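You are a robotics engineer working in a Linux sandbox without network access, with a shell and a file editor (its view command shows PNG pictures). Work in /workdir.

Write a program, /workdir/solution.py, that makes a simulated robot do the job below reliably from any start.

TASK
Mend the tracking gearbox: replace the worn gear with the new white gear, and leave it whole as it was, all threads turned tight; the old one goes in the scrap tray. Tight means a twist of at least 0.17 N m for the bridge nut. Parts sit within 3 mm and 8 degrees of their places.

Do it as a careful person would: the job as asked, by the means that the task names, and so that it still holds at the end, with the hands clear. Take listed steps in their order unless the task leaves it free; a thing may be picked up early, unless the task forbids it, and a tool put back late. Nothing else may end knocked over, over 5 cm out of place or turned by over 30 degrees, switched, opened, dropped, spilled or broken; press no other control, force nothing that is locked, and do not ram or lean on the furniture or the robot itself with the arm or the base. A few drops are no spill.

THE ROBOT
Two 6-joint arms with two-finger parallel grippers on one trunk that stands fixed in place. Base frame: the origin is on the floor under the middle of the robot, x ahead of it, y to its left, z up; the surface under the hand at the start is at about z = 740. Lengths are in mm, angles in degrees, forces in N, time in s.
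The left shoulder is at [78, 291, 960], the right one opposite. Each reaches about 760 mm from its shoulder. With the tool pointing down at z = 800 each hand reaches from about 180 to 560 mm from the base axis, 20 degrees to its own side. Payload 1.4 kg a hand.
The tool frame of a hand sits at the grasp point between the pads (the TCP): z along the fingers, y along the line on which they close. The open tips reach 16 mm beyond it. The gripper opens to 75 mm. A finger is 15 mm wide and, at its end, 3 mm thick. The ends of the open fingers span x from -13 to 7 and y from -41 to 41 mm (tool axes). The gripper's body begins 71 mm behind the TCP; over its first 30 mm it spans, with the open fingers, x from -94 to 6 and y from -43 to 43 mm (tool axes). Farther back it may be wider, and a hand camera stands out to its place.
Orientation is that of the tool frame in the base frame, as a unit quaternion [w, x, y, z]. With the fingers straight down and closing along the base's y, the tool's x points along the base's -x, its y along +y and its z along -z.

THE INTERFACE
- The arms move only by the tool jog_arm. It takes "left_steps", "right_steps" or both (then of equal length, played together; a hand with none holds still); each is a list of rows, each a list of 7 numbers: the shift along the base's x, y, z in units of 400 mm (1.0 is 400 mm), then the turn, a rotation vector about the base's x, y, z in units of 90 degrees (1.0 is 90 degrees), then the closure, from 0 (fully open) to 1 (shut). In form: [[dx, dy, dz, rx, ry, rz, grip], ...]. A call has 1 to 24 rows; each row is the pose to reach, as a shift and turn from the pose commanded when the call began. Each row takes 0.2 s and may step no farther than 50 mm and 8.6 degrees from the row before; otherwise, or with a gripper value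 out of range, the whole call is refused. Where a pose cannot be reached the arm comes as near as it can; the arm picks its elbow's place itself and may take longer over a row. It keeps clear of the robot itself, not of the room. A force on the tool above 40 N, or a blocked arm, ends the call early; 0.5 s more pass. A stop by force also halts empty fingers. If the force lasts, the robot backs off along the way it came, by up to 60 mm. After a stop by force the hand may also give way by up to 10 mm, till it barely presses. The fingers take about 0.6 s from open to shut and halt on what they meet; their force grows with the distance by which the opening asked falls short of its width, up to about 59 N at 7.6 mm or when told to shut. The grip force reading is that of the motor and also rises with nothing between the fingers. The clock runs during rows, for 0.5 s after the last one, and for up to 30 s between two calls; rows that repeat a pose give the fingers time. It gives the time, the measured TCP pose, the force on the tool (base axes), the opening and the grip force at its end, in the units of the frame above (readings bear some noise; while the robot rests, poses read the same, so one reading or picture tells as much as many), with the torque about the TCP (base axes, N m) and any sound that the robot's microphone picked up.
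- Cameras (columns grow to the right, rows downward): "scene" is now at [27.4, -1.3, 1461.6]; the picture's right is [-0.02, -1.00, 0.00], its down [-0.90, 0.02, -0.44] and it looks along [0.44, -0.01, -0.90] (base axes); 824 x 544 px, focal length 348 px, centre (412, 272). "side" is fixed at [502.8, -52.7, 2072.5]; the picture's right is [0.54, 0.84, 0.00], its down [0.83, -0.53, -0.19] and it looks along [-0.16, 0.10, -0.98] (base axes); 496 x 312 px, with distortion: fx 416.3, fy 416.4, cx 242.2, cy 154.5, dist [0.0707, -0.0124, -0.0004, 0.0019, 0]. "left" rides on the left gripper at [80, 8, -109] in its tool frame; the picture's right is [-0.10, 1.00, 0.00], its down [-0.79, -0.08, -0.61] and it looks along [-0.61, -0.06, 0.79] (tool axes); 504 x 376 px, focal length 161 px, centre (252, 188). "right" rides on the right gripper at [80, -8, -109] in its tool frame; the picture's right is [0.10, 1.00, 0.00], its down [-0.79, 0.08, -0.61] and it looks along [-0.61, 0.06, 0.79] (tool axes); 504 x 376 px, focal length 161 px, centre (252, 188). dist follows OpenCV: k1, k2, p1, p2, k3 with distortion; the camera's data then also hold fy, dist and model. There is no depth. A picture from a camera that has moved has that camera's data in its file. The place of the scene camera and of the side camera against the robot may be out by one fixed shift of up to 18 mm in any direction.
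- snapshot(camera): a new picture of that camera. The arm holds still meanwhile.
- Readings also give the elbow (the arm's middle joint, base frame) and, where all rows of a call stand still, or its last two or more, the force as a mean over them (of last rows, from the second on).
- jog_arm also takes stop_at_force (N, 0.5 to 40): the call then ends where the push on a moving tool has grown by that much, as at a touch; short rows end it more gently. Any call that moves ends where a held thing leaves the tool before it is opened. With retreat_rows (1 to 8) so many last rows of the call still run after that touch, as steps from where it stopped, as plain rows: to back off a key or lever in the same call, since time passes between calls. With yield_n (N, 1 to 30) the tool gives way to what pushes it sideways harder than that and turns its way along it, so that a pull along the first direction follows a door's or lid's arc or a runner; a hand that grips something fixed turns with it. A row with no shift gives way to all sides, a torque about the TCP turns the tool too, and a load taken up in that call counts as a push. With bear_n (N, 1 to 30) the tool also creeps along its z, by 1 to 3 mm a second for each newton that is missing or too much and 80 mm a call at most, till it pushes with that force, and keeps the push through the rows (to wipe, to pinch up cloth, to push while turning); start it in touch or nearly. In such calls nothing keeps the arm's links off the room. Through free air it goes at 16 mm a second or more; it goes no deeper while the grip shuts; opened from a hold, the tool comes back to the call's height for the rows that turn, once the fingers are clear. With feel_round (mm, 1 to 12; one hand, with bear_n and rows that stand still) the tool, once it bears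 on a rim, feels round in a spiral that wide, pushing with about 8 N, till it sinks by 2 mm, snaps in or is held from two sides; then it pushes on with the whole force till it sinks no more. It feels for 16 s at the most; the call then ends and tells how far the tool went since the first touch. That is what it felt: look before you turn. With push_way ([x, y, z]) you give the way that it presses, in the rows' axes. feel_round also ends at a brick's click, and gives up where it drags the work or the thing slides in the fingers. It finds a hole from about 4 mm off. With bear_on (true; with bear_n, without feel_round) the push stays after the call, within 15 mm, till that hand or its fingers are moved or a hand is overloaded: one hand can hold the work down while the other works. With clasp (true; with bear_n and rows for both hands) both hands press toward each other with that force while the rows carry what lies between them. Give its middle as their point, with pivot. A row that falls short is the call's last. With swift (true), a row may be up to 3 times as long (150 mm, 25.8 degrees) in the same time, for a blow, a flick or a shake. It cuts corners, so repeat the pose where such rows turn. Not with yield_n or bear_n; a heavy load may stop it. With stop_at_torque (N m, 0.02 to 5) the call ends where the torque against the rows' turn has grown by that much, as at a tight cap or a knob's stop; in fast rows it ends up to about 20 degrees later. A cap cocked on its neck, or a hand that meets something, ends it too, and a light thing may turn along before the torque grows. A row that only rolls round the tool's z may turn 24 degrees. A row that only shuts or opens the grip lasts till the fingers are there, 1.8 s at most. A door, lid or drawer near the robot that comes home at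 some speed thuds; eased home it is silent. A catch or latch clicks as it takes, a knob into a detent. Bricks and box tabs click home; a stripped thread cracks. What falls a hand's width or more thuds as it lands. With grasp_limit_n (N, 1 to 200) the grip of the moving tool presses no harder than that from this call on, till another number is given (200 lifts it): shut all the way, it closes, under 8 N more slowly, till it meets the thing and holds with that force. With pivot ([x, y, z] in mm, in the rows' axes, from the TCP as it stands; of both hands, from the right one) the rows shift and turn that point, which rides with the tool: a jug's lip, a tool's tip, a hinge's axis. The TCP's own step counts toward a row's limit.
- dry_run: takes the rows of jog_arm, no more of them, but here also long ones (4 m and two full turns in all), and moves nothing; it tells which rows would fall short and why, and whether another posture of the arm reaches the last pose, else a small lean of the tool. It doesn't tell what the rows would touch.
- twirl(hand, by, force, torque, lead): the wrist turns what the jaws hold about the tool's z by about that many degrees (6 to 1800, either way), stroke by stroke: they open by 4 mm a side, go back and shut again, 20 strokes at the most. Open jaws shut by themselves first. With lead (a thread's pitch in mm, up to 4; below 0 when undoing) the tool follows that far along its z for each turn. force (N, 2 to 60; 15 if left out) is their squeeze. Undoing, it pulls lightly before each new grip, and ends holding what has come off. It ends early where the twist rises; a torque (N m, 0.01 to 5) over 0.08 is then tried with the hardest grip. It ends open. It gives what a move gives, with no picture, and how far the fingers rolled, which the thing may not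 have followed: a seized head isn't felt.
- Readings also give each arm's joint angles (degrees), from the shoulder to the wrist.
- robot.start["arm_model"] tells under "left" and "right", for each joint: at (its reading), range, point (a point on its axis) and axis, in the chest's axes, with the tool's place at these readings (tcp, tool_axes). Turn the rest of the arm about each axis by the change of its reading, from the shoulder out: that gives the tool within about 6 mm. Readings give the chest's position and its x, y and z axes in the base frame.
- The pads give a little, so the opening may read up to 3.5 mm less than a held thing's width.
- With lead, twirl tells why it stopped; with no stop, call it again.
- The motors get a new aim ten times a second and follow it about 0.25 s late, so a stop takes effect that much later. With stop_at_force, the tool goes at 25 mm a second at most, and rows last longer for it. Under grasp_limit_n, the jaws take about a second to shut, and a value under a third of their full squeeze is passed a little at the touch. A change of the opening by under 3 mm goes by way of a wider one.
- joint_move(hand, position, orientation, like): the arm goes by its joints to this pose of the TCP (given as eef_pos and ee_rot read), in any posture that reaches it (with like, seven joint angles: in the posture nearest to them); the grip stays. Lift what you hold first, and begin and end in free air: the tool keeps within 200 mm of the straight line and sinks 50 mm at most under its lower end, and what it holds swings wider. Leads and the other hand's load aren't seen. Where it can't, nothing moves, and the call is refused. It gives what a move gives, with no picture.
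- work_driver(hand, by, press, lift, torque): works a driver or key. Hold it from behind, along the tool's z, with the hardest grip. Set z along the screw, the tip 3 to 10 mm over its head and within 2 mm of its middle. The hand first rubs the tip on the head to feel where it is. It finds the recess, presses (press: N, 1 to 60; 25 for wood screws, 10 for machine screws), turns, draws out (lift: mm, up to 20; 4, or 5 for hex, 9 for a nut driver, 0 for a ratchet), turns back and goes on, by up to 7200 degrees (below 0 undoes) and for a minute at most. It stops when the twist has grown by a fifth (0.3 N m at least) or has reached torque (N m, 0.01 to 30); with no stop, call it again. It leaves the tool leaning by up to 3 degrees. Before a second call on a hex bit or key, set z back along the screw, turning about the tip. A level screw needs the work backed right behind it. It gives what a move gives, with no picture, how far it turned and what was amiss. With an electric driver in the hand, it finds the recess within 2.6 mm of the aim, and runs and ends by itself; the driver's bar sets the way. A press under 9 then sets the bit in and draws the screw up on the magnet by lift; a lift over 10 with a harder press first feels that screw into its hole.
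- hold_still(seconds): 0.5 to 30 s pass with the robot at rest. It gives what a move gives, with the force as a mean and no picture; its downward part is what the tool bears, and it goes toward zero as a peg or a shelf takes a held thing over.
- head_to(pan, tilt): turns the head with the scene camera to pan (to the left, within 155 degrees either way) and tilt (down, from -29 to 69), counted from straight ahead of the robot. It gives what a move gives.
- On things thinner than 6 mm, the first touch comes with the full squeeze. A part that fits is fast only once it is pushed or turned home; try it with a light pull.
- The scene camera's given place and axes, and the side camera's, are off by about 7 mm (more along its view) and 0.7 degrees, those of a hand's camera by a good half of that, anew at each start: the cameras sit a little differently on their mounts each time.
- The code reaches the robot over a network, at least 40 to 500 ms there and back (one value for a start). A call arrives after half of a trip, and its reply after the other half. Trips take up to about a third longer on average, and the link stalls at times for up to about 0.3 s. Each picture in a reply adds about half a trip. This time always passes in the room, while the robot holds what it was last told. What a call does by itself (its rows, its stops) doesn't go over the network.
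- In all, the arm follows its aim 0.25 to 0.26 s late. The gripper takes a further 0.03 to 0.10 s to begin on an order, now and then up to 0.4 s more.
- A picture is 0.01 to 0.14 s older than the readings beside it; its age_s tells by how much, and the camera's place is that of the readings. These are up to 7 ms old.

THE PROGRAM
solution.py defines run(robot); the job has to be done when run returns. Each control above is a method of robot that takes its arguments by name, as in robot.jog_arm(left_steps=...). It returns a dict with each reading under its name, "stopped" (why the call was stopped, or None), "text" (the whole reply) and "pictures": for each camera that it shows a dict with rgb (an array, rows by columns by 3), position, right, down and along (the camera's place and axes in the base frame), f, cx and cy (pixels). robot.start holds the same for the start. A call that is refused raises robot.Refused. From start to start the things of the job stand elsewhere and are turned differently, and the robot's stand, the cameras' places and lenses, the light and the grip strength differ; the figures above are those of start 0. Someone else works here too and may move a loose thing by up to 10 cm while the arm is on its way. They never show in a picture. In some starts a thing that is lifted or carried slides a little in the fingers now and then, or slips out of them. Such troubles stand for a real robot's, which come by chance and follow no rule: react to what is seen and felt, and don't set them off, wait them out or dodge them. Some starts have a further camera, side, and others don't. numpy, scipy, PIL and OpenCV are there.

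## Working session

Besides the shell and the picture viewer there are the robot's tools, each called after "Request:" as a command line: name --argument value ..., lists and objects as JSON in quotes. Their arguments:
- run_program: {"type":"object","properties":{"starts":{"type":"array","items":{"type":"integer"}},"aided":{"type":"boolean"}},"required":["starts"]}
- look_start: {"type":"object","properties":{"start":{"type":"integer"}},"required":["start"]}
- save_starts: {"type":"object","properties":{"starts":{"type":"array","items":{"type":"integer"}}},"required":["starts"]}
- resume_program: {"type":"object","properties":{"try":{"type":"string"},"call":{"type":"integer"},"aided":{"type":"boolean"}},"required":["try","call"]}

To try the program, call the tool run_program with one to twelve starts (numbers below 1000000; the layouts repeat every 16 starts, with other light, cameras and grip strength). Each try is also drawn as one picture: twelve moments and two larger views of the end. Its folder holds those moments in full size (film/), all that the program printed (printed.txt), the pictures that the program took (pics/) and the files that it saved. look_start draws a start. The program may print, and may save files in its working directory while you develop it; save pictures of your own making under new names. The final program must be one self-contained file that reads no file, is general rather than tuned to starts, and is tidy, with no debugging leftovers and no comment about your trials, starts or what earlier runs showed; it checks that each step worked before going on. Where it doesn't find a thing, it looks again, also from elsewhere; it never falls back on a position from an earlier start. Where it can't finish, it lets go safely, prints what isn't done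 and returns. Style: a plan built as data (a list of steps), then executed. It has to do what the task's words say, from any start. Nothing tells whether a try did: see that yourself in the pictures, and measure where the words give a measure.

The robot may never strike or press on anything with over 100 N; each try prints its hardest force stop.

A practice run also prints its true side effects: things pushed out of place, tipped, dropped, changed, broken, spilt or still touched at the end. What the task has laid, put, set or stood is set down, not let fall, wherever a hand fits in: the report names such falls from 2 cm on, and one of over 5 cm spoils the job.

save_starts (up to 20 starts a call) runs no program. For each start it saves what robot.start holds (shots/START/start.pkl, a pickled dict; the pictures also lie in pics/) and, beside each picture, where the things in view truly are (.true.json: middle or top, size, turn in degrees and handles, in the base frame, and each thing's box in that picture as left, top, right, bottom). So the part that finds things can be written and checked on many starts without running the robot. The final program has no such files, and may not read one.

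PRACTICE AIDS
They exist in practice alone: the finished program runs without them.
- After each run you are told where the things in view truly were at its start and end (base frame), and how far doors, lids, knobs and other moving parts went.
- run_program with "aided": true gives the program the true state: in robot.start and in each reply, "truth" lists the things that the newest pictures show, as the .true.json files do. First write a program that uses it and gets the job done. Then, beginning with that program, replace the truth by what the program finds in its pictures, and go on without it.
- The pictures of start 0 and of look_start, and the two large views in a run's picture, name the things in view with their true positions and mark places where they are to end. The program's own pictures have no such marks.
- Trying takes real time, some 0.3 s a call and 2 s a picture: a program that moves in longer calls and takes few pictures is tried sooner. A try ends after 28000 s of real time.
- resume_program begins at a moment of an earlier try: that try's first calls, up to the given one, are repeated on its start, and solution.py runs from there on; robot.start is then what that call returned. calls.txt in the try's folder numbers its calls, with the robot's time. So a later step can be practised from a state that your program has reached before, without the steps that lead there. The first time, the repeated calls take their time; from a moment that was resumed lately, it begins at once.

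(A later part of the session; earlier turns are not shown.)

Request:
run_program --starts '[35,36,43,44,45,53,34,42,48,33,40,41]' --aided true

```text
start 35: the program ran to its end; ended at 1269 s after 857 calls; force stops 0; side effects: none; picture: runs/016_start35/film.png
truly, at the start (base frame, mm): white gear middle [390.0, 133.0, 757.0], turned 74.0 degrees; blue gear middle [525.0, 97.0, 800.0], turned -86.0 degrees; orange gear middle [525.0, 59.0, 809.0], turned -86.0 degrees; bridge plate middle [525.0, 110.0, 823.0], turned -90.0 degrees; bridge nut middle [525.0, 215.0, 833.0], turned -90.0 degrees; bridge nut middle [525.0, 5.0, 833.0], turned -90.0 degrees; worn gear middle [525.0, 134.0, 791.0], turned -86.0 degrees; scrap tray top [478.0, -175.0, 753.0], turned -97.0 degrees; gearbox chassis middle [525.0, 110.0, 794.0], turned -90.0 degrees; scrap tray middle [478.0, -175.0, 761.0], turned -97.0 degrees; gearbox board middle [555.0, 110.0, 749.0], turned -90.0 degrees
truly, at the end (base frame, mm): white gear middle [528.0, 134.0, 791.0], turned 81.0 degrees; blue gear middle [528.0, 96.0, 800.0], turned -86.0 degrees; orange gear middle [528.0, 59.0, 809.0], turned -86.0 degrees; bridge plate middle [528.0, 110.0, 823.0], turned -89.0 degrees; bridge nut middle [528.0, 215.0, 833.0], turned 116.0 degrees; bridge nut middle [529.0, 5.0, 834.0], turned 90.0 degrees; worn gear middle [480.0, -174.0, 762.0], turned -117.0 degrees; scrap tray top [478.0, -175.0, 753.0], turned -97.0 degrees; scrap tray middle [478.0, -175.0, 761.0], turned -97.0 degrees; gearbox chassis middle [528.0, 110.0, 794.0], turned -90.0 degrees; gearbox board middle [555.0, 110.0, 749.0], turned -90.0 degrees
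The gearbox is mended. 1268.6 None

start 36: the program ran to its end; ended at 1064 s after 715 calls; force stops 0; side effects: none; picture: runs/016_start36/film.png
truly, at the start (base frame, mm): white gear middle [354.0, 167.0, 758.0], turned 148.0 degrees; blue gear middle [475.0, 96.0, 800.0], turned -86.0 degrees; orange gear middle [475.0, 59.0, 809.0], turned -86.0 degrees; bridge plate middle [475.0, 110.0, 823.0], turned -90.0 degrees; bridge nut middle [475.0, 215.0, 833.0], turned -90.0 degrees; bridge nut middle [475.0, 5.0, 833.0], turned -90.0 degrees; worn gear middle [475.0, 134.0, 791.0], turned -86.0 degrees; scrap tray top [530.0, -120.0, 753.0], turned -90.0 degrees; gearbox chassis middle [475.0, 110.0, 794.0], turned -90.0 degrees; gearbox board middle [505.0, 110.0, 749.0], turned -90.0 degrees; scrap tray middle [530.0, -120.0, 761.0], turned -90.0 degrees
truly, at the end (base frame, mm): white gear middle [474.0, 134.0, 791.0], turned 150.0 degrees; blue gear middle [474.0, 96.0, 800.0], turned -87.0 degrees; orange gear middle [473.0, 59.0, 809.0], turned -87.0 degrees; bridge plate middle [474.0, 111.0, 823.0], turned -91.0 degrees; bridge nut middle [476.0, 215.0, 833.0], turned -60.0 degrees; bridge nut middle [473.0, 5.0, 834.0], turned 138.0 degrees; worn gear middle [533.0, -122.0, 762.0], turned -94.0 degrees; scrap tray top [530.0, -120.0, 753.0], turned -90.0 degrees; gearbox chassis middle [474.0, 110.0, 794.0], turned -91.0 degrees; gearbox board middle [505.0, 110.0, 749.0], turned -90.0 degrees; scrap tray middle [530.0, -120.0, 761.0], turned -90.0 degrees
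The gearbox is mended. 1064.4 None

start 43: the program ran to its end; ended at 1229 s after 842 calls; force stops 0; side effects: none; picture: runs/016_start43/film.png
truly, at the start (base frame, mm): white gear middle [392.0, -71.0, 757.0], turned -90.0 degrees; blue gear middle [525.0, 47.0, 800.0], turned -86.0 degrees; orange gear middle [525.0, 9.0, 809.0], turned -86.0 degrees; bridge plate middle [525.0, 60.0, 823.0], turned -90.0 degrees; bridge nut middle [525.0, 165.0, 833.0], turned -90.0 degrees; bridge nut middle [525.0, -45.0, 833.0], turned -90.0 degrees; worn gear middle [525.0, 84.0, 791.0], turned -86.0 degrees; scrap tray top [545.0, -153.0, 753.0], turned 148.0 degrees; scrap tray middle [545.0, -153.0, 761.0], turned 148.0 degrees; gearbox chassis middle [525.0, 60.0, 794.0], turned -90.0 degrees; gearbox board middle [555.0, 60.0, 749.0], turned -90.0 degrees
truly, at the end (base frame, mm): white gear middle [528.0, 84.0, 791.0], turned -100.0 degrees; blue gear middle [528.0, 47.0, 800.0], turned -84.0 degrees; orange gear middle [529.0, 10.0, 809.0], turned -85.0 degrees; bridge plate middle [528.0, 60.0, 823.0], turned -90.0 degrees; bridge nut middle [526.0, 165.0, 833.0], turned -19.0 degrees; bridge nut middle [529.0, -45.0, 834.0], turned -168.0 degrees; worn gear middle [551.0, -152.0, 762.0], turned -91.0 degrees; scrap tray top [545.0, -153.0, 753.0], turned 148.0 degrees; scrap tray middle [545.0, -153.0, 761.0], turned 148.0 degrees; gearbox chassis middle [528.0, 60.0, 794.0], turned -89.0 degrees
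The gearbox is mended. 1229.0 None

start 44: the program ran to its end; ended at 1183 s after 1085 calls; force stops 0; side effects: none; picture: runs/016_start44/film.png
truly, at the start (base frame, mm): white gear middle [242.0, -35.0, 757.0], turned 159.0 degrees; blue gear middle [375.0, -4.0, 800.0], turned -86.0 degrees; orange gear middle [375.0, -41.0, 809.0], turned -86.0 degrees; bridge plate middle [375.0, 10.0, 823.0], turned -90.0 degrees; bridge nut middle [375.0, 115.0, 833.0], turned -90.0 degrees; bridge nut middle [375.0, -95.0, 833.0], turned -90.0 degrees; worn gear middle [375.0, 34.0, 791.0], turned -86.0 degrees; scrap tray top [320.0, -253.0, 753.0], turned -158.0 degrees; scrap tray middle [320.0, -253.0, 761.0], turned -158.0 degrees; gearbox chassis middle [375.0, 10.0, 794.0], turned -90.0 degrees; gearbox board middle [405.0, 10.0, 749.0], turned -90.0 degrees; yellow lead middle [563.0, -448.0, 743.0]; gearbox leaflet middle [691.0, -15.0, 873.0], turned -93.0 degrees
truly, at the end (base frame, mm): white gear middle [376.0, 34.0, 791.0], turned -148.0 degrees; blue gear middle [376.0, -3.0, 800.0], turned -88.0 degrees; orange gear middle [376.0, -41.0, 809.0], turned -87.0 degrees; bridge plate middle [376.0, 9.0, 823.0], turned -91.0 degrees; bridge nut middle [377.0, 115.0, 833.0], turned -38.0 degrees; bridge nut middle [375.0, -95.0, 833.0], turned 68.0 degrees; worn gear middle [319.0, -253.0, 762.0], turned -122.0 degrees; scrap tray top [320.0, -253.0, 753.0], turned -158.0 degrees; scrap tray middle [320.0, -253.0, 761.0], turned -158.0 degrees; gearbox chassis middle [376.0, 10.0, 794.0], turned -91.0 degrees; gearbox board middle [405.0, 10.0, 749.0], turned -90.0 degrees; yellow lead middle [563.0, -448.0, 743.0]
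The gearbox is mended. 1182.8 [(464, 'the fingers do not get round the white gear')]

start 45: the program ran to its end; ended at 1184 s after 802 calls; force stops 0; side effects: none; picture: runs/016_start45/film.png
truly, at the start (base frame, mm): white gear middle [289.0, -34.0, 756.0], turned -99.0 degrees; blue gear middle [425.0, 46.0, 800.0], turned -86.0 degrees; orange gear middle [425.0, 9.0, 809.0], turned -86.0 degrees; bridge plate middle [425.0, 60.0, 823.0], turned -90.0 degrees; bridge nut middle [425.0, 165.0, 833.0], turned -90.0 degrees; bridge nut middle [425.0, -45.0, 833.0], turned -90.0 degrees; worn gear middle [425.0, 84.0, 791.0], turned -86.0 degrees; scrap tray top [434.0, -178.0, 753.0], turned 23.0 degrees; gearbox chassis middle [425.0, 60.0, 794.0], turned -90.0 degrees; gearbox board middle [455.0, 60.0, 749.0], turned -90.0 degrees; scrap tray middle [434.0, -178.0, 761.0], turned 23.0 degrees
truly, at the end (base frame, mm): white gear middle [426.0, 84.0, 791.0], turned -150.0 degrees; blue gear middle [426.0, 47.0, 800.0], turned -87.0 degrees; orange gear middle [427.0, 10.0, 809.0], turned -88.0 degrees; bridge plate middle [426.0, 60.0, 823.0], turned -90.0 degrees; bridge nut middle [425.0, 165.0, 833.0], turned -59.0 degrees; bridge nut middle [427.0, -45.0, 833.0], turned 61.0 degrees; worn gear middle [432.0, -179.0, 762.0], turned -81.0 degrees; scrap tray top [434.0, -178.0, 753.0], turned 23.0 degrees; scrap tray middle [434.0, -178.0, 761.0], turned 23.0 degrees; gearbox chassis middle [426.0, 60.0, 794.0], turned -90.0 degrees; gearbox board middle [455.0, 60.0, 749.0], turned -90.0 degrees; yellow lead middle [613.0, -398.0, 743.0]
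The gearbox is mended. 1183.5 [(429, 'the orange gear is not where it was')]

start 53: the program ran to its end; ended at 1200 s after 737 calls; force stops 0; side effects: none; picture: runs/016_start53/film.png
truly, at the start (base frame, mm): white gear middle [470.0, -38.0, 758.0], turned -60.0 degrees; blue gear middle [375.0, -54.0, 800.0], turned -86.0 degrees; orange gear middle [375.0, -91.0, 809.0], turned -86.0 degrees; bridge plate middle [375.0, -40.0, 823.0], turned -90.0 degrees; bridge nut middle [375.0, 65.0, 833.0], turned -90.0 degrees; bridge nut middle [375.0, -145.0, 833.0], turned -90.0 degrees; worn gear middle [375.0, -16.0, 791.0], turned -86.0 degrees; scrap tray top [308.0, -295.0, 753.0], turned 87.0 degrees; scrap tray middle [308.0, -295.0, 761.0], turned 87.0 degrees; gearbox chassis middle [375.0, -40.0, 794.0], turned -90.0 degrees; gearbox board middle [405.0, -40.0, 749.0], turned -90.0 degrees; gearbox leaflet middle [695.0, -47.0, 873.0], turned -93.0 degrees; yellow lead middle [563.0, -498.0, 743.0]
truly, at the end (base frame, mm): white gear middle [376.0, -16.0, 791.0], turned 1.0 degrees; blue gear middle [376.0, -54.0, 800.0], turned -89.0 degrees; orange gear middle [376.0, -91.0, 809.0], turned -86.0 degrees; bridge plate middle [376.0, -40.0, 823.0], turned -90.0 degrees; bridge nut middle [376.0, 65.0, 833.0], turned -27.0 degrees; bridge nut middle [376.0, -145.0, 833.0], turned 99.0 degrees; worn gear middle [310.0, -294.0, 762.0], turned -128.0 degrees; scrap tray top [308.0, -295.0, 753.0], turned 87.0 degrees; scrap tray middle [308.0, -295.0, 761.0], turned 87.0 degrees; gearbox chassis middle [376.0, -40.0, 794.0], turned -90.0 degrees; gearbox board middle [405.0, -40.0, 749.0], turned -90.0 degrees; yellow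 lead middle [563.0, -498.0, 743.0]
The gearbox is mended. 1199.9 [(287, 'the white gear is not where it was')]

start 34: the program ran to its end; ended at 1151 s after 757 calls; force stops 0; side effects: none; picture: runs/016_start34/film.png
truly, at the start (base frame, mm): white gear middle [425.0, -208.0, 758.0], turned -56.0 degrees; blue gear middle [475.0, -3.0, 800.0], turned -86.0 degrees; orange gear middle [475.0, -41.0, 809.0], turned -86.0 degrees; bridge plate middle [475.0, 10.0, 823.0], turned -90.0 degrees; bridge nut middle [475.0, 115.0, 833.0], turned -90.0 degrees; bridge nut middle [475.0, -95.0, 833.0], turned -90.0 degrees; worn gear middle [475.0, 34.0, 791.0], turned -86.0 degrees; scrap tray top [530.0, -220.0, 753.0], turned -90.0 degrees; scrap tray middle [530.0, -220.0, 761.0], turned -90.0 degrees; gearbox chassis middle [475.0, 10.0, 794.0], turned -90.0 degrees; gearbox board middle [505.0, 10.0, 749.0], turned -90.0 degrees
truly, at the end (base frame, mm): white gear middle [479.0, 34.0, 791.0], turned -63.0 degrees; blue gear middle [479.0, -4.0, 800.0], turned -86.0 degrees; orange gear middle [479.0, -41.0, 809.0], turned -87.0 degrees; bridge plate middle [479.0, 10.0, 823.0], turned -90.0 degrees; bridge nut middle [479.0, 115.0, 833.0], turned -39.0 degrees; bridge nut middle [479.0, -95.0, 833.0], turned 84.0 degrees; worn gear middle [527.0, -219.0, 762.0], turned -85.0 degrees; scrap tray top [530.0, -220.0, 753.0], turned -90.0 degrees; scrap tray middle [530.0, -220.0, 761.0], turned -90.0 degrees; gearbox chassis middle [479.0, 10.0, 794.0], turned -90.0 degrees
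The gearbox is mended. 1150.8 None

start 42: the program ran to its end; ended at 1226 s after 794 calls; force stops 0; side effects: none; picture: runs/016_start42/film.png
truly, at the start (base frame, mm): white gear middle [369.0, 103.0, 758.0], turned 28.0 degrees; blue gear middle [475.0, -3.0, 800.0], turned -86.0 degrees; orange gear middle [475.0, -41.0, 809.0], turned -86.0 degrees; bridge plate middle [475.0, 10.0, 823.0], turned -90.0 degrees; bridge nut middle [475.0, 115.0, 833.0], turned -90.0 degrees; bridge nut middle [475.0, -95.0, 833.0], turned -90.0 degrees; worn gear middle [475.0, 34.0, 791.0], turned -86.0 degrees; scrap tray top [530.0, -220.0, 753.0], turned -90.0 degrees; gearbox chassis middle [475.0, 10.0, 794.0], turned -90.0 degrees; scrap tray middle [530.0, -220.0, 761.0], turned -90.0 degrees; gearbox board middle [505.0, 10.0, 749.0], turned -90.0 degrees
truly, at the end (base frame, mm): white gear middle [478.0, 34.0, 791.0], turned 11.0 degrees; blue gear middle [478.0, -4.0, 800.0], turned -55.0 degrees; orange gear middle [478.0, -41.0, 809.0], turned -86.0 degrees; bridge plate middle [478.0, 9.0, 823.0], turned -90.0 degrees; bridge nut middle [477.0, 115.0, 833.0], turned -48.0 degrees; bridge nut middle [477.0, -95.0, 833.0], turned 84.0 degrees; worn gear middle [527.0, -219.0, 762.0], turned -86.0 degrees; scrap tray top [531.0, -220.0, 753.0], turned -90.0 degrees; scrap tray middle [531.0, -220.0, 761.0], turned -90.0 degrees; gearbox chassis middle [477.0, 10.0, 794.0], turned -90.0 degrees
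The gearbox is mended. 1225.5 None

start 48: the program ran to its end; ended at 1140 s after 788 calls; force stops 0; side effects: none; picture: runs/016_start48/film.png
truly, at the start (base frame, mm): white gear middle [291.0, -122.0, 758.0], turned 78.0 degrees; blue gear middle [375.0, 97.0, 800.0], turned -86.0 degrees; orange gear middle [375.0, 59.0, 809.0], turned -86.0 degrees; bridge plate middle [375.0, 110.0, 823.0], turned -90.0 degrees; bridge nut middle [375.0, 215.0, 833.0], turned -90.0 degrees; bridge nut middle [375.0, 5.0, 833.0], turned -90.0 degrees; worn gear middle [375.0, 134.0, 791.0], turned -86.0 degrees; scrap tray top [430.0, -120.0, 753.0], turned -90.0 degrees; gearbox chassis middle [375.0, 110.0, 794.0], turned -90.0 degrees; scrap tray middle [430.0, -120.0, 761.0], turned -90.0 degrees; gearbox board middle [405.0, 110.0, 749.0], turned -90.0 degrees; gearbox leaflet middle [685.0, 118.0, 873.0], turned -89.0 degrees
truly, at the end (base frame, mm): white gear middle [377.0, 133.0, 791.0], turned 125.0 degrees; blue gear middle [377.0, 96.0, 800.0], turned -87.0 degrees; orange gear middle [377.0, 59.0, 809.0], turned -81.0 degrees; bridge plate middle [376.0, 109.0, 823.0], turned -90.0 degrees; bridge nut middle [376.0, 215.0, 833.0], turned -40.0 degrees; bridge nut middle [377.0, 5.0, 833.0], turned -12.0 degrees; worn gear middle [434.0, -124.0, 762.0], turned -106.0 degrees; scrap tray top [430.0, -120.0, 753.0], turned -90.0 degrees; gearbox chassis middle [377.0, 110.0, 794.0], turned -90.0 degrees; scrap tray middle [430.0, -120.0, 761.0], turned -90.0 degrees; gearbox board middle [405.0, 110.0, 749.0], turned -90.0 degrees; yellow lead middle [563.0, -348.0, 743.0]; red lead middle [563.0, -473.0, 743.0]
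The gearbox is mended. 1140.2 None

start 33: the program ran to its end; ended at 1244 s after 726 calls; force stops 0; side effects: none; picture: runs/016_start33/film.png
truly, at the start (base frame, mm): white gear middle [324.0, -226.0, 758.0], turned 58.0 degrees; blue gear middle [425.0, -53.0, 800.0], turned -86.0 degrees; orange gear middle [425.0, -91.0, 809.0], turned -86.0 degrees; bridge plate middle [425.0, -40.0, 823.0], turned -90.0 degrees; bridge nut middle [425.0, 65.0, 833.0], turned -90.0 degrees; bridge nut middle [425.0, -145.0, 833.0], turned -90.0 degrees; worn gear middle [425.0, -16.0, 791.0], turned -86.0 degrees; scrap tray top [480.0, -270.0, 753.0], turned -90.0 degrees; gearbox chassis middle [425.0, -40.0, 794.0], turned -90.0 degrees; scrap tray middle [480.0, -270.0, 761.0], turned -90.0 degrees; gearbox board middle [455.0, -40.0, 749.0], turned -90.0 degrees
truly, at the end (base frame, mm): white gear middle [426.0, -16.0, 791.0], turned 80.0 degrees; blue gear middle [426.0, -53.0, 800.0], turned -91.0 degrees; orange gear middle [426.0, -91.0, 809.0], turned -88.0 degrees; bridge plate middle [426.0, -39.0, 823.0], turned -90.0 degrees; bridge nut middle [425.0, 65.0, 833.0], turned -29.0 degrees; bridge nut middle [426.0, -145.0, 833.0], turned 83.0 degrees; worn gear middle [479.0, -270.0, 762.0], turned -122.0 degrees; scrap tray top [480.0, -270.0, 753.0], turned -90.0 degrees; scrap tray middle [480.0, -270.0, 761.0], turned -90.0 degrees; gearbox chassis middle [426.0, -40.0, 794.0], turned -90.0 degrees; gearbox board middle [455.0, -40.0, 749.0], turned -90.0 degrees
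The gearbox is mended. 1243.6 None

start 40: the program ran to its end; ended at 1095 s after 760 calls; force stops 0; side effects: none; picture: runs/016_start40/film.png
truly, at the start (base frame, mm): white gear middle [247.0, 8.0, 758.0], turned 121.0 degrees; blue gear middle [375.0, 146.0, 800.0], turned -86.0 degrees; orange gear middle [375.0, 109.0, 809.0], turned -86.0 degrees; bridge plate middle [375.0, 160.0, 823.0], turned -90.0 degrees; bridge nut middle [375.0, 265.0, 833.0], turned -90.0 degrees; bridge nut middle [375.0, 55.0, 833.0], turned -90.0 degrees; worn gear middle [375.0, 184.0, 791.0], turned -86.0 degrees; scrap tray top [430.0, -70.0, 753.0], turned -90.0 degrees; gearbox chassis middle [375.0, 160.0, 794.0], turned -90.0 degrees; scrap tray middle [430.0, -70.0, 761.0], turned -90.0 degrees; gearbox board middle [405.0, 160.0, 749.0], turned -90.0 degrees
truly, at the end (base frame, mm): white gear middle [376.0, 184.0, 791.0], turned 175.0 degrees; blue gear middle [376.0, 146.0, 800.0], turned -86.0 degrees; orange gear middle [376.0, 109.0, 809.0], turned -87.0 degrees; bridge plate middle [376.0, 160.0, 823.0], turned -90.0 degrees; bridge nut middle [376.0, 265.0, 833.0], turned -64.0 degrees; bridge nut middle [376.0, 55.0, 833.0], turned -26.0 degrees; worn gear middle [428.0, -71.0, 762.0], turned -110.0 degrees; scrap tray top [430.0, -70.0, 753.0], turned -90.0 degrees; gearbox chassis middle [376.0, 160.0, 794.0], turned -90.0 degrees; gearbox board middle [405.0, 160.0, 749.0], turned -90.0 degrees; scrap tray middle [430.0, -70.0, 761.0], turned -90.0 degrees; yellow lead middle [563.0, -298.0, 743.0]; red lead middle [563.0, -423.0, 743.0]
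The gearbox is mended. 1094.8 None

start 41: the program ran to its end; ended at 1167 s after 734 calls; force stops 0; side effects: none; picture: runs/016_start41/film.png
truly, at the start (base frame, mm): white gear middle [306.0, -43.0, 758.0], turned 109.0 degrees; blue gear middle [425.0, 46.0, 800.0], turned -86.0 degrees; orange gear middle [425.0, 9.0, 809.0], turned -86.0 degrees; bridge plate middle [425.0, 60.0, 823.0], turned -90.0 degrees; bridge nut middle [425.0, 165.0, 833.0], turned -90.0 degrees; bridge nut middle [425.0, -45.0, 833.0], turned -90.0 degrees; worn gear middle [425.0, 84.0, 791.0], turned -86.0 degrees; scrap tray top [480.0, -170.0, 753.0], turned -90.0 degrees; gearbox chassis middle [425.0, 60.0, 794.0], turned -90.0 degrees; scrap tray middle [480.0, -170.0, 761.0], turned -90.0 degrees; gearbox board middle [455.0, 60.0, 749.0], turned -90.0 degrees
truly, at the end (base frame, mm): white gear middle [428.0, 84.0, 791.0], turned 148.0 degrees; blue gear middle [428.0, 46.0, 800.0], turned -86.0 degrees; orange gear middle [428.0, 9.0, 809.0], turned -85.0 degrees; bridge plate middle [428.0, 60.0, 823.0], turned -90.0 degrees; bridge nut middle [427.0, 165.0, 833.0], turned -48.0 degrees; bridge nut middle [428.0, -45.0, 833.0], turned 75.0 degrees; worn gear middle [478.0, -171.0, 762.0], turned -83.0 degrees; scrap tray top [480.0, -170.0, 753.0], turned -90.0 degrees; scrap tray middle [480.0, -170.0, 761.0], turned -90.0 degrees; gearbox chassis middle [427.0, 60.0, 794.0], turned -90.0 degrees; gearbox board middle [455.0, 60.0, 749.0], turned -90.0 degrees
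The gearbox is mended. 1166.7 None
```

```bash
cd /workdir/runs; for s in 35 43 48; do echo "=== $s"; grep -E 'torque|pull|aimed (left|right)|MARK 1[2-5]' 016_start$s/trace.txt | sed -E 's/ [LR] gap/ g/; s/err .*//; s/ nut//' | cut -c1-110; done
```

```text
=== 35
  129 pull right 8.64 g 23.6 Fz -2 Mz -0.01 | true [   0 -105   99] yaw -38 tilt 0 
  211 pull left 13.02 g 23.2 Fz -1 Mz 0.00 | true [  2 105 103] yaw -55 tilt 0 
  539 aimed left g 23.4 Fz 1 Mz -0.06 | true [  0 104 101] yaw -133 tilt 1 
MARK 12 put the left on: call 545, sim 797 s, real 1093 s
  617 torque left 66.0 66.41 0.4 g 37.8 Fz 0 Mz 0.05 | true [  0 105  85] yaw 10 tilt 0 
  618 torque left 62.0 62.21 0.4 g 37.8 Fz -1 Mz 0.04 | true [  0 105  85] yaw 10 tilt 0 
  620 torque left 58.0 58.35 0.4 g 23.4 Fz -0 Mz 0.10 | true [  0 105  85] yaw 6 tilt 0 
  621 torque left 48.0 48.28 0.39 g 23.4 Fz 0 Mz 0.09 | true [  0 105  85] yaw -4 tilt 0 
  622 torque left 38.0 38.37 0.36 g 23.4 Fz 1 Mz 0.06 | true [  0 105  85] yaw -14 tilt 0 
  623 torque left 28.0 28.36 0.33 g 23.4 Fz -1 Mz 0.09 | true [  0 105  85] yaw -24 tilt 0 
  624 torque left 18.0 18.27 0.31 g 23.4 Fz 0 Mz 0.10 | true [  0 105  85] yaw -34 tilt 0 
  625 torque left 8.0 8.3 0.28 g 23.4 Fz -2 Mz 0.11 | true [  0 105  85] yaw -44 tilt 0 
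  626 torque left -2.0 -1.49 0.25 g 23.4 Fz -1 Mz 0.09 | true [  0 105  85] yaw -54 tilt 0 
  627 torque left -12.0 -11.64 0.22 g 23.4 Fz -1 Mz 0.08 | true [  0 105  85] yaw -64 tilt 0 
  628 torque left -22.0 -21.58 0.2 g 23.4 Fz -1 Mz 0.05 | true [  0 105  85] yaw -74 tilt 0 
  629 torque left -32.0 -31.84 0.17 g 23.4 Fz -0 Mz 0.08 | true [  0 105  85] yaw -85 tilt 0 
  630 torque left -42.0 -41.61 0.14 g 23.4 Fz -1 Mz 0.06 | true [  0 105  85] yaw -94 tilt 0 
  631 torque left -52.0 -51.66 0.11 g 23.4 Fz -1 Mz 0.10 | true [  0 105  85] yaw -105 tilt 0 
  632 torque left -62.0 -61.6 0.08 g 23.4 Fz 0 Mz 0.08 | true [  0 105  85] yaw -115 tilt 0 
  641 torque left 66.0 66.03 0.06 g 37.2 Fz 0 Mz 0.04 | true [  0 105  85] yaw -115 tilt 0 
  642 torque left 62.0 62.27 0.06 g 37.2 Fz 0 Mz 0.07 | true [  0 105  85] yaw -115 tilt 0 
  644 torque left 58.0 58.5 0.06 g 23.4 Fz 1 Mz 0.04 | true [  0 105  85] yaw -118 tilt 0 
  645 torque left 48.0 48.34 0.05 g 23.4 Fz -1 Mz 0.04 | true [  0 105  85] yaw -128 tilt 0 
  646 torque left 38.0 38.43 0.02 g 23.2 Fz 0 Mz 0.08 | true [  0 105  85] yaw -138 tilt 0 
  647 torque left 28.0 28.4 -0.01 g 23.2 Fz -0 Mz 0.05 | true [  0 105  85] yaw -148 tilt 0 
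  648 torque left 18.0 18.4 -0.04 g 23.2 Fz -0 Mz 0.06 | true [  0 105  85] yaw -158 tilt 0 
  649 torque left 8.0 8.46 -0.07 g 23.2 Fz 1 Mz 0.03 | true [  0 105  85] yaw -168 tilt 0 
  650 torque left -2.0 -1.7 -0.09 g 23.2 Fz -2 Mz 0.06 | true [  0 105  85] yaw -178 tilt 0 
  651 torque left -12.0 -11.61 -0.12 g 23.2 Fz -2 Mz 0.06 | true [  0 105  85] yaw 172 tilt 0 
  652 torque left -22.0 -21.68 -0.15 g 23.2 Fz 0 Mz 0.06 | true [  0 105  84] yaw 162 tilt 0 
  653 torque left -32.0 -31.48 -0.18 g 23.2 Fz 0 Mz 0.09 | true [  0 105  84] yaw 152 tilt 0 
  654 torque left -42.0 -41.4 -0.2 g 23.2 Fz -2 Mz 0.13 | true [  0 105  84] yaw 142 tilt 0 
  655 torque left -52.0 -50.85 -0.23 g 23.2 Fz 1 Mz 0.15 | true [  0 105  84] yaw 133 tilt 0 
  656 torque left -56.0 -54.37 -0.26 g 23.2 Fz 1 Mz 0.20 | true [  0 105  84] yaw 130 tilt 0 
  657 torque left -60.0 -58.26 -0.27 g 23.2 Fz 0 Mz 0.28 | true [  0 105  84] yaw 126 tilt 0 
  658 torque left -64.0 -61.94 -0.28 g 23.2 Fz 1 Mz 0.31 | true [  0 105  84] yaw 122 tilt 0 
  659 torque left -68.0 -65.53 -0.29 g 23.2 Fz 1 Mz 0.34 | true [  0 105  84] yaw 120 tilt 0 
  667 torque left 66.0 66.11 -0.3 g 38.2 Fz 0 Mz 0.04 | true [  0 105  84] yaw 120 tilt 0 
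  668 torque left 62.0 62.24 -0.3 g 38.2 Fz 0 Mz 0.09 | true [  0 105  84] yaw 120 tilt 0 
  670 torque left 58.0 60.19 -0.3 g 23.6 Fz -1 Mz 0.33 | true [  0 105  84] yaw 118 tilt 0 
  671 torque left 54.0 56.38 -0.32 g 23.6 Fz -0 Mz 0.40 | true [  0 105  84] yaw 116 tilt 0 
  672 torque left 50.0 52.4 -0.33 g 23.4 Fz 1 Mz 0.35 | true [  0 105  84] yaw 115 tilt 0 
MARK 13 screw the left tight: call 679, sim 1016 s, real 1551 s
  723 aimed right g 23.8 Fz 2 Mz 0.04 | true [   0 -104  100] yaw -49 tilt 0 
MARK 14 put the right on: call 729, sim 1086 s, real 1652 s
  834 torque right 56.0 55.78 0.4 g 37.2 Fz 0 Mz 0.04 | true [   1 -105   85] yaw 93 tilt 0 
  835 torque right 52.0 52.2 0.4 g 37.2 Fz 1 Mz 0.02 | true [   1 -105   85] yaw 93 tilt 0 
  837 torque right 48.0 48.54 0.4 g 23.4 Fz 1 Mz 0.29 | true [   1 -105   85] yaw 92 tilt 0 
  838 torque right 44.0 45.86 0.39 g 23.2 Fz 1 Mz 0.48 | true [   1 -105   85] yaw 90 tilt 0 
MARK 15 screw the right tight: call 846, sim 1252 s, real 1924 s
=== 43
  115 pull right 5.78 g 23.8 Fz -3 Mz -0.03 | true [   0 -105   95] yaw 57 tilt 1 
  213 pull left 14.39 g 23.8 Fz -1 Mz 0.02 | true [  3 105 108] yaw 42 tilt 1 
  544 aimed left g 23.8 Fz 0 Mz -0.02 | true [  0 106 101] yaw 9 tilt 0 
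MARK 12 put the left on: call 551, sim 787 s, real 1093 s
  617 torque left 66.0 66.01 0.45 g 37.3 Fz 0 Mz 0.03 | true [ -1 105  85] yaw 170 tilt 0 
  618 torque left 62.0 61.93 0.45 g 37.3 Fz -0 Mz 0.05 | true [ -1 105  85] yaw 170 tilt 0 
  620 torque left 58.0 58.72 0.45 g 23.8 Fz 1 Mz 0.08 | true [ -1 105  85] yaw 167 tilt 0 
  621 torque left 48.0 48.64 0.44 g 23.8 Fz 0 Mz 0.03 | true [ -1 105  85] yaw 157 tilt 0 
  622 torque left 38.0 38.24 0.41 g 23.7 Fz -1 Mz 0.07 | true [ -1 105  85] yaw 146 tilt 0 
  623 torque left 28.0 28.36 0.38 g 23.7 Fz -1 Mz 0.07 | true [ -1 105  85] yaw 136 tilt 0 
  624 torque left 18.0 18.55 0.35 g 23.7 Fz -0 Mz 0.14 | true [ -1 105  85] yaw 127 tilt 0 
  625 torque left 14.0 14.29 0.33 g 23.7 Fz -1 Mz 0.07 | true [ -1 105  85] yaw 122 tilt 0 
  626 torque left 4.0 4.13 0.31 g 23.7 Fz -1 Mz 0.07 | true [ -1 105  85] yaw 112 tilt 0 
  627 torque left -6.0 -5.66 0.29 g 23.7 Fz -1 Mz 0.02 | true [ -1 105  85] yaw 102 tilt 0 
  628 torque left -16.0 -15.56 0.26 g 23.7 Fz 1 Mz 0.08 | true [ -1 105  85] yaw 93 tilt 0 
  629 torque left -26.0 -25.7 0.23 g 23.7 Fz -1 Mz 0.09 | true [ -1 105  85] yaw 83 tilt 0 
  630 torque left -36.0 -35.7 0.2 g 23.7 Fz 0 Mz 0.06 | true [ -1 105  85] yaw 73 tilt 0 
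  631 torque left -46.0 -45.73 0.18 g 23.7 Fz 0 Mz 0.05 | true [ -1 105  85] yaw 63 tilt 0 
  632 torque left -56.0 -55.9 0.15 g 23.7 Fz -0 Mz 0.06 | true [ -1 105  85] yaw 52 tilt 0 
  633 torque left -66.0 -65.69 0.12 g 23.7 Fz -0 Mz 0.07 | true [ -1 105  85] yaw 43 tilt 0 
  642 torque left 66.0 66.17 0.09 g 37.8 Fz -1 Mz 0.05 | true [ -1 105  85] yaw 43 tilt 0 
  643 torque left 62.0 62.25 0.09 g 37.8 Fz -1 Mz -0.01 | true [ -1 105  85] yaw 43 tilt 0 
  645 torque left 58.0 58.51 0.09 g 23.7 Fz -0 Mz 0.08 | true [ -1 105  85] yaw 39 tilt 0 
  646 torque left 48.0 48.38 0.08 g 23.7 Fz 0 Mz 0.07 | true [ -1 105  84] yaw 29 tilt 0 
  647 torque left 38.0 38.4 0.05 g 23.7 Fz 0 Mz 0.13 | true [ -1 105  84] yaw 19 tilt 0 
  648 torque left 34.0 34.57 0.03 g 23.7 Fz 0 Mz 0.10 | true [ -1 105  84] yaw 15 tilt 0 
  649 torque left 24.0 24.65 0.01 g 23.7 Fz 1 Mz 0.09 | true [ -1 105  84] yaw 5 tilt 0 
  650 torque left 14.0 15.01 -0.01 g 23.7 Fz -1 Mz 0.14 | true [ -1 105  84] yaw -5 tilt 0 
  651 torque left 10.0 11.44 -0.04 g 23.7 Fz 0 Mz 0.23 | true [ -1 105  84] yaw -8 tilt 0 
  652 torque left 6.0 7.79 -0.05 g 23.7 Fz -0 Mz 0.27 | true [ -1 105  84] yaw -12 tilt 0 
  653 torque left 2.0 4.19 -0.06 g 23.7 Fz -0 Mz 0.31 | true [ -1 105  84] yaw -15 tilt 0 
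  654 torque left -2.0 0.27 -0.07 g 23.7 Fz -0 Mz 0.37 | true [ -1 105  84] yaw -19 tilt 0 
MARK 13 screw the left tight: call 660, sim 964 s, real 1394 s
  688 aimed right g 23.8 Fz 1 Mz 0.04 | true [   0 -104  100] yaw 57 tilt 0 
  710 aimed right g 23.8 Fz 0 Mz 0.04 | true [  -2 -105   98] yaw 57 tilt 0 
MARK 14 put the right on: call 721, sim 1063 s, real 1603 s
  822 torque right 66.0 65.57 0.4 g 37.8 Fz -0 Mz 0.01 | true [   2 -105   85] yaw -162 tilt 0 
  823 torque right 62.0 61.89 0.4 g 37.8 Fz 0 Mz 0.06 | true [   2 -105   85] yaw -162 tilt 0 
  825 torque right 58.0 58.87 0.4 g 23.7 Fz -1 Mz 0.30 | true [   1 -105   85] yaw -165 tilt 0 
  826 torque right 54.0 55.77 0.39 g 23.7 Fz -0 Mz 0.43 | true [   1 -105   85] yaw -168 tilt 0 
MARK 15 screw the right tight: call 834, sim 1219 s, real 1880 s
=== 48
  85 pull right 11.28 g 23.7 Fz -2 Mz -0.01 | true [   2 -104  104] yaw 49 tilt 1 
  173 pull left 9.47 g 23.7 Fz -2 Mz 0.03 | true [  0 105 100] yaw 52 tilt 2 
  485 aimed left g 23.7 Fz 1 Mz -0.02 | true [ -2 105 101] yaw -12 tilt 0 
MARK 12 put the left on: call 491, sim 684 s, real 985 s
  555 torque left 66.0 65.93 0.45 g 37.8 Fz -1 Mz 0.03 | true [ -1 105  85] yaw 151 tilt 0 
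  556 torque left 62.0 62.14 0.45 g 37.8 Fz -1 Mz 0.03 | true [ -1 105  85] yaw 151 tilt 0 
  558 torque left 58.0 58.64 0.45 g 23.2 Fz 0 Mz 0.06 | true [ -1 105  85] yaw 148 tilt 0 
  559 torque left 48.0 48.25 0.44 g 23.2 Fz -0 Mz 0.06 | true [ -1 105  85] yaw 138 tilt 0 
  560 torque left 38.0 38.53 0.41 g 23.2 Fz -2 Mz 0.06 | true [ -1 105  85] yaw 128 tilt 0 
  561 torque left 28.0 28.21 0.38 g 23.2 Fz 0 Mz 0.08 | true [ -1 105  85] yaw 117 tilt 0 
  562 torque left 18.0 18.35 0.36 g 23.2 Fz -0 Mz 0.08 | true [ -1 105  85] yaw 108 tilt 0 
  563 torque left 8.0 8.22 0.33 g 23.2 Fz -1 Mz 0.06 | true [ -1 105  85] yaw 97 tilt 0 
  564 torque left -2.0 -1.69 0.3 g 23.2 Fz -0 Mz 0.07 | true [ -1 105  85] yaw 87 tilt 0 
  565 torque left -12.0 -11.58 0.27 g 23.2 Fz 0 Mz 0.06 | true [ -1 105  85] yaw 78 tilt 0 
  566 torque left -22.0 -21.66 0.24 g 23.2 Fz 0 Mz 0.07 | true [ -1 105  85] yaw 68 tilt 0 
  567 torque left -32.0 -31.59 0.22 g 23.2 Fz 0 Mz 0.08 | true [ -1 105  85] yaw 58 tilt 0 
  568 torque left -42.0 -41.83 0.19 g 23.2 Fz -0 Mz 0.09 | true [ -1 105  85] yaw 47 tilt 0 
  569 torque left -52.0 -51.83 0.16 g 23.2 Fz -0 Mz 0.05 | true [ -1 105  85] yaw 37 tilt 0 
  570 torque left -62.0 -61.64 0.13 g 23.2 Fz -1 Mz 0.05 | true [ -1 105  85] yaw 28 tilt 0 
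  577 torque left 66.0 66.1 0.11 g 37.1 Fz 0 Mz 0.05 | true [ -1 105  85] yaw 28 tilt 0 
  578 torque left 62.0 61.91 0.11 g 37.1 Fz 1 Mz 0.03 | true [ -1 105  85] yaw 28 tilt 0 
  580 torque left 58.0 58.47 0.11 g 23.4 Fz -0 Mz 0.05 | true [ -1 105  85] yaw 24 tilt 0 
  581 torque left 48.0 48.16 0.09 g 23.4 Fz -1 Mz 0.03 | true [ -1 105  85] yaw 14 tilt 0 
  582 torque left 38.0 38.1 0.07 g 23.4 Fz 1 Mz 0.08 | true [ -1 105  84] yaw 4 tilt 0 
  583 torque left 28.0 28.42 0.04 g 23.4 Fz -2 Mz 0.05 | true [ -1 105  84] yaw -5 tilt 0 
  584 torque left 18.0 18.56 0.01 g 23.4 Fz -1 Mz 0.08 | true [ -1 105  84] yaw -15 tilt 0 
  585 torque left 8.0 9.08 -0.02 g 23.4 Fz -2 Mz 0.15 | true [ -1 105  84] yaw -24 tilt 0 
  586 torque left 4.0 5.5 -0.04 g 23.4 Fz -0 Mz 0.19 | true [ -1 105  84] yaw -28 tilt 0 
  587 torque left 0.0 1.71 -0.06 g 23.4 Fz -1 Mz 0.21 | true [ -1 105  84] yaw -32 tilt 0 
  588 torque left -4.0 -1.93 -0.07 g 23.4 Fz -0 Mz 0.27 | true [ -1 105  84] yaw -35 tilt 0 
  589 torque left -8.0 -5.67 -0.08 g 23.4 Fz -1 Mz 0.33 | true [ -1 105  84] yaw -37 tilt 0 
  590 torque left -12.0 -9.06 -0.09 g 23.4 Fz -1 Mz 0.40 | true [ -1 105  84] yaw -40 tilt 0 
MARK 13 screw the left tight: call 597, sim 860 s, real 1277 s
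  626 aimed right g 23.2 Fz 0 Mz -0.01 | true [   0 -105  101] yaw 14 tilt 0 
MARK 14 put the right on: call 632, sim 895 s, real 1329 s
   NOTE 691 stopped in row 4 (right hand): the torque grew by the amount asked; the commanded pose is now the 
  695 torque right 66.0 65.92 2.08 g 37.8 Fz 0 Mz 0.01 | true [   1 -105   87] yaw 42 tilt 0 
  696 torque right 62.0 62.1 2.08 g 37.8 Fz 0 Mz 0.01 | true [   1 -105   87] yaw 42 tilt 0 
  698 torque right 58.0 58.31 2.08 g 23.7 Fz -0 Mz 0.03 | true [   1 -105   87] yaw 38 tilt 0 
  699 torque right 48.0 48.51 2.07 g 23.7 Fz 1 Mz 0.02 | true [   1 -105   86] yaw 28 tilt 0 
  700 torque right 38.0 38.5 2.04 g 23.7 Fz -0 Mz 0.06 | true [   1 -105   86] yaw 18 tilt 0 
  701 torque right 28.0 28.72 2.01 g 23.7 Fz -0 Mz 0.06 | true [   1 -105   86] yaw 8 tilt 0 
  702 torque right 18.0 18.5 1.98 g 23.7 Fz -0 Mz 0.06 | true [   1 -105   86] yaw -2 tilt 0 
  703 torque right 8.0 8.61 1.96 g 23.7 Fz 1 Mz 0.06 | true [   1 -105   86] yaw -12 tilt 0 
  704 torque right -2.0 -1.47 1.93 g 23.7 Fz 1 Mz 0.04 | true [   1 -105   86] yaw -22 tilt 0 
  705 torque right -12.0 -11.58 1.9 g 23.7 Fz 1 Mz 0.08 | true [   1 -105   86] yaw -32 tilt 0 
  706 torque right -22.0 -21.48 1.87 g 23.7 Fz -0 Mz 0.02 | true [   1 -105   86] yaw -42 tilt 0 
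  707 torque right -32.0 -31.45 1.84 g 23.7 Fz -0 Mz 0.04 | true [   1 -105   86] yaw -52 tilt 0 
  708 torque right -42.0 -41.8 1.82 g 23.7 Fz 2 Mz 0.02 | true [   1 -105   86] yaw -62 tilt 0 
  709 torque right -52.0 -51.55 1.79 g 23.7 Fz 0 Mz 0.04 | true [   1 -105   86] yaw -72 tilt 0 
  710 torque right -62.0 -61.87 1.76 g 23.7 Fz 0 Mz 0.07 | true [   1 -105   86] yaw -82 tilt 0 
  735 torque right 66.0 66.16 0.4 g 37.8 Fz 2 Mz -0.01 | true [   1 -105   85] yaw 158 tilt 0 
  736 torque right 62.0 61.87 0.4 g 37.8 Fz 0 Mz 0.05 | true [   1 -105   85] yaw 158 tilt 0 
  738 torque right 58.0 58.46 0.4 g 23.5 Fz 1 Mz 0.03 | true [   1 -105   85] yaw 154 tilt 0 
  739 torque right 48.0 48.33 0.39 g 23.5 Fz 2 Mz 0.09 | true [   1 -105   85] yaw 144 tilt 0 
  740 torque right 38.0 38.08 0.36 g 23.5 Fz 0 Mz 0.07 | true [   1 -105   85] yaw 134 tilt 0 
  741 torque right 28.0 28.31 0.33 g 23.5 Fz 0 Mz 0.06 | true [   1 -105   85] yaw 124 tilt 0 
  742 torque right 18.0 18.44 0.31 g 23.5 Fz -0 Mz 0.09 | true [   1 -105   85] yaw 114 tilt 0 
  743 torque right 8.0 8.21 0.28 g 23.5 Fz 1 Mz 0.06 | true [   1 -105   85] yaw 104 tilt 0 
  744 torque right -2.0 -1.76 0.25 g 23.5 Fz 2 Mz 0.07 | true [   1 -105   85] yaw 94 tilt 0 
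  745 torque right -12.0 -11.5 0.22 g 23.5 Fz 1 Mz 0.05 | true [   1 -105   85] yaw 84 tilt 0 
  746 torque right -22.0 -21.62 0.2 g 23.5 Fz 2 Mz 0.04 | true [   1 -105   85] yaw 74 tilt 0 
  747 torque right -32.0 -31.62 0.17 g 23.5 Fz -0 Mz 0.07 | true [   1 -105   85] yaw 64 tilt 0 
  748 torque right -42.0 -41.75 0.14 g 23.5 Fz 0 Mz 0.11 | true [   1 -105   85] yaw 53 tilt 0 
  749 torque right -46.0 -45.93 0.11 g 23.5 Fz -0 Mz 0.10 | true [   1 -105   85] yaw 49 tilt 0 
  750 torque right -56.0 -55.65 0.1 g 23.5 Fz 0 Mz 0.09 | true [   1 -105   85] yaw 40 tilt 0 
  751 torque right -66.0 -65.78 0.07 g 23.5 Fz 0 Mz 0.05 | true [   1 -105   84] yaw 29 tilt 0 
  760 torque right 66.0 66.06 0.05 g 37.4 Fz 2 Mz -0.03 | true [   1 -105   84] yaw 29 tilt 0 
  761 torque right 62.0 62.06 0.05 g 37.4 Fz -2 Mz 0.02 | true [   1 -105   84] yaw 29 tilt 0 
  763 torque right 58.0 58.33 0.05 g 23.2 Fz -0 Mz 0.01 | true [   0 -105   84] yaw 26 tilt 0 
  764 torque right 48.0 48.46 0.03 g 23.2 Fz -0 Mz 0.11 | true [   0 -105   84] yaw 16 tilt 0 
  765 torque right 44.0 44.66 0.01 g 23.2 Fz 0 Mz 0.07 | true [   0 -105   84] yaw 12 tilt 0 
  766 torque right 34.0 34.9 -0.0 g 23.2 Fz 1 Mz 0.13 | true [   0 -105   84] yaw 3 tilt 0 
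  767 torque right 30.0 31.28 -0.03 g 23.2 Fz 1 Mz 0.18 | true [   0 -105   84] yaw -1 tilt 0 
  768 torque right 26.0 27.48 -0.04 g 23.0 Fz 1 Mz 0.21 | true [   0 -105   84] yaw -5 tilt 0 
  769 torque right 22.0 23.75 -0.05 g 23.0 Fz -0 Mz 0.30 | true [   0 -105   84] yaw -8 tilt 0 
  770 torque right 18.0 20.28 -0.07 g 23.0 Fz -0 Mz 0.32 | true [   0 -105   84] yaw -12 tilt 0 
MARK 15 screw the right tight: call 778, sim 1128 s, real 1830 s
```

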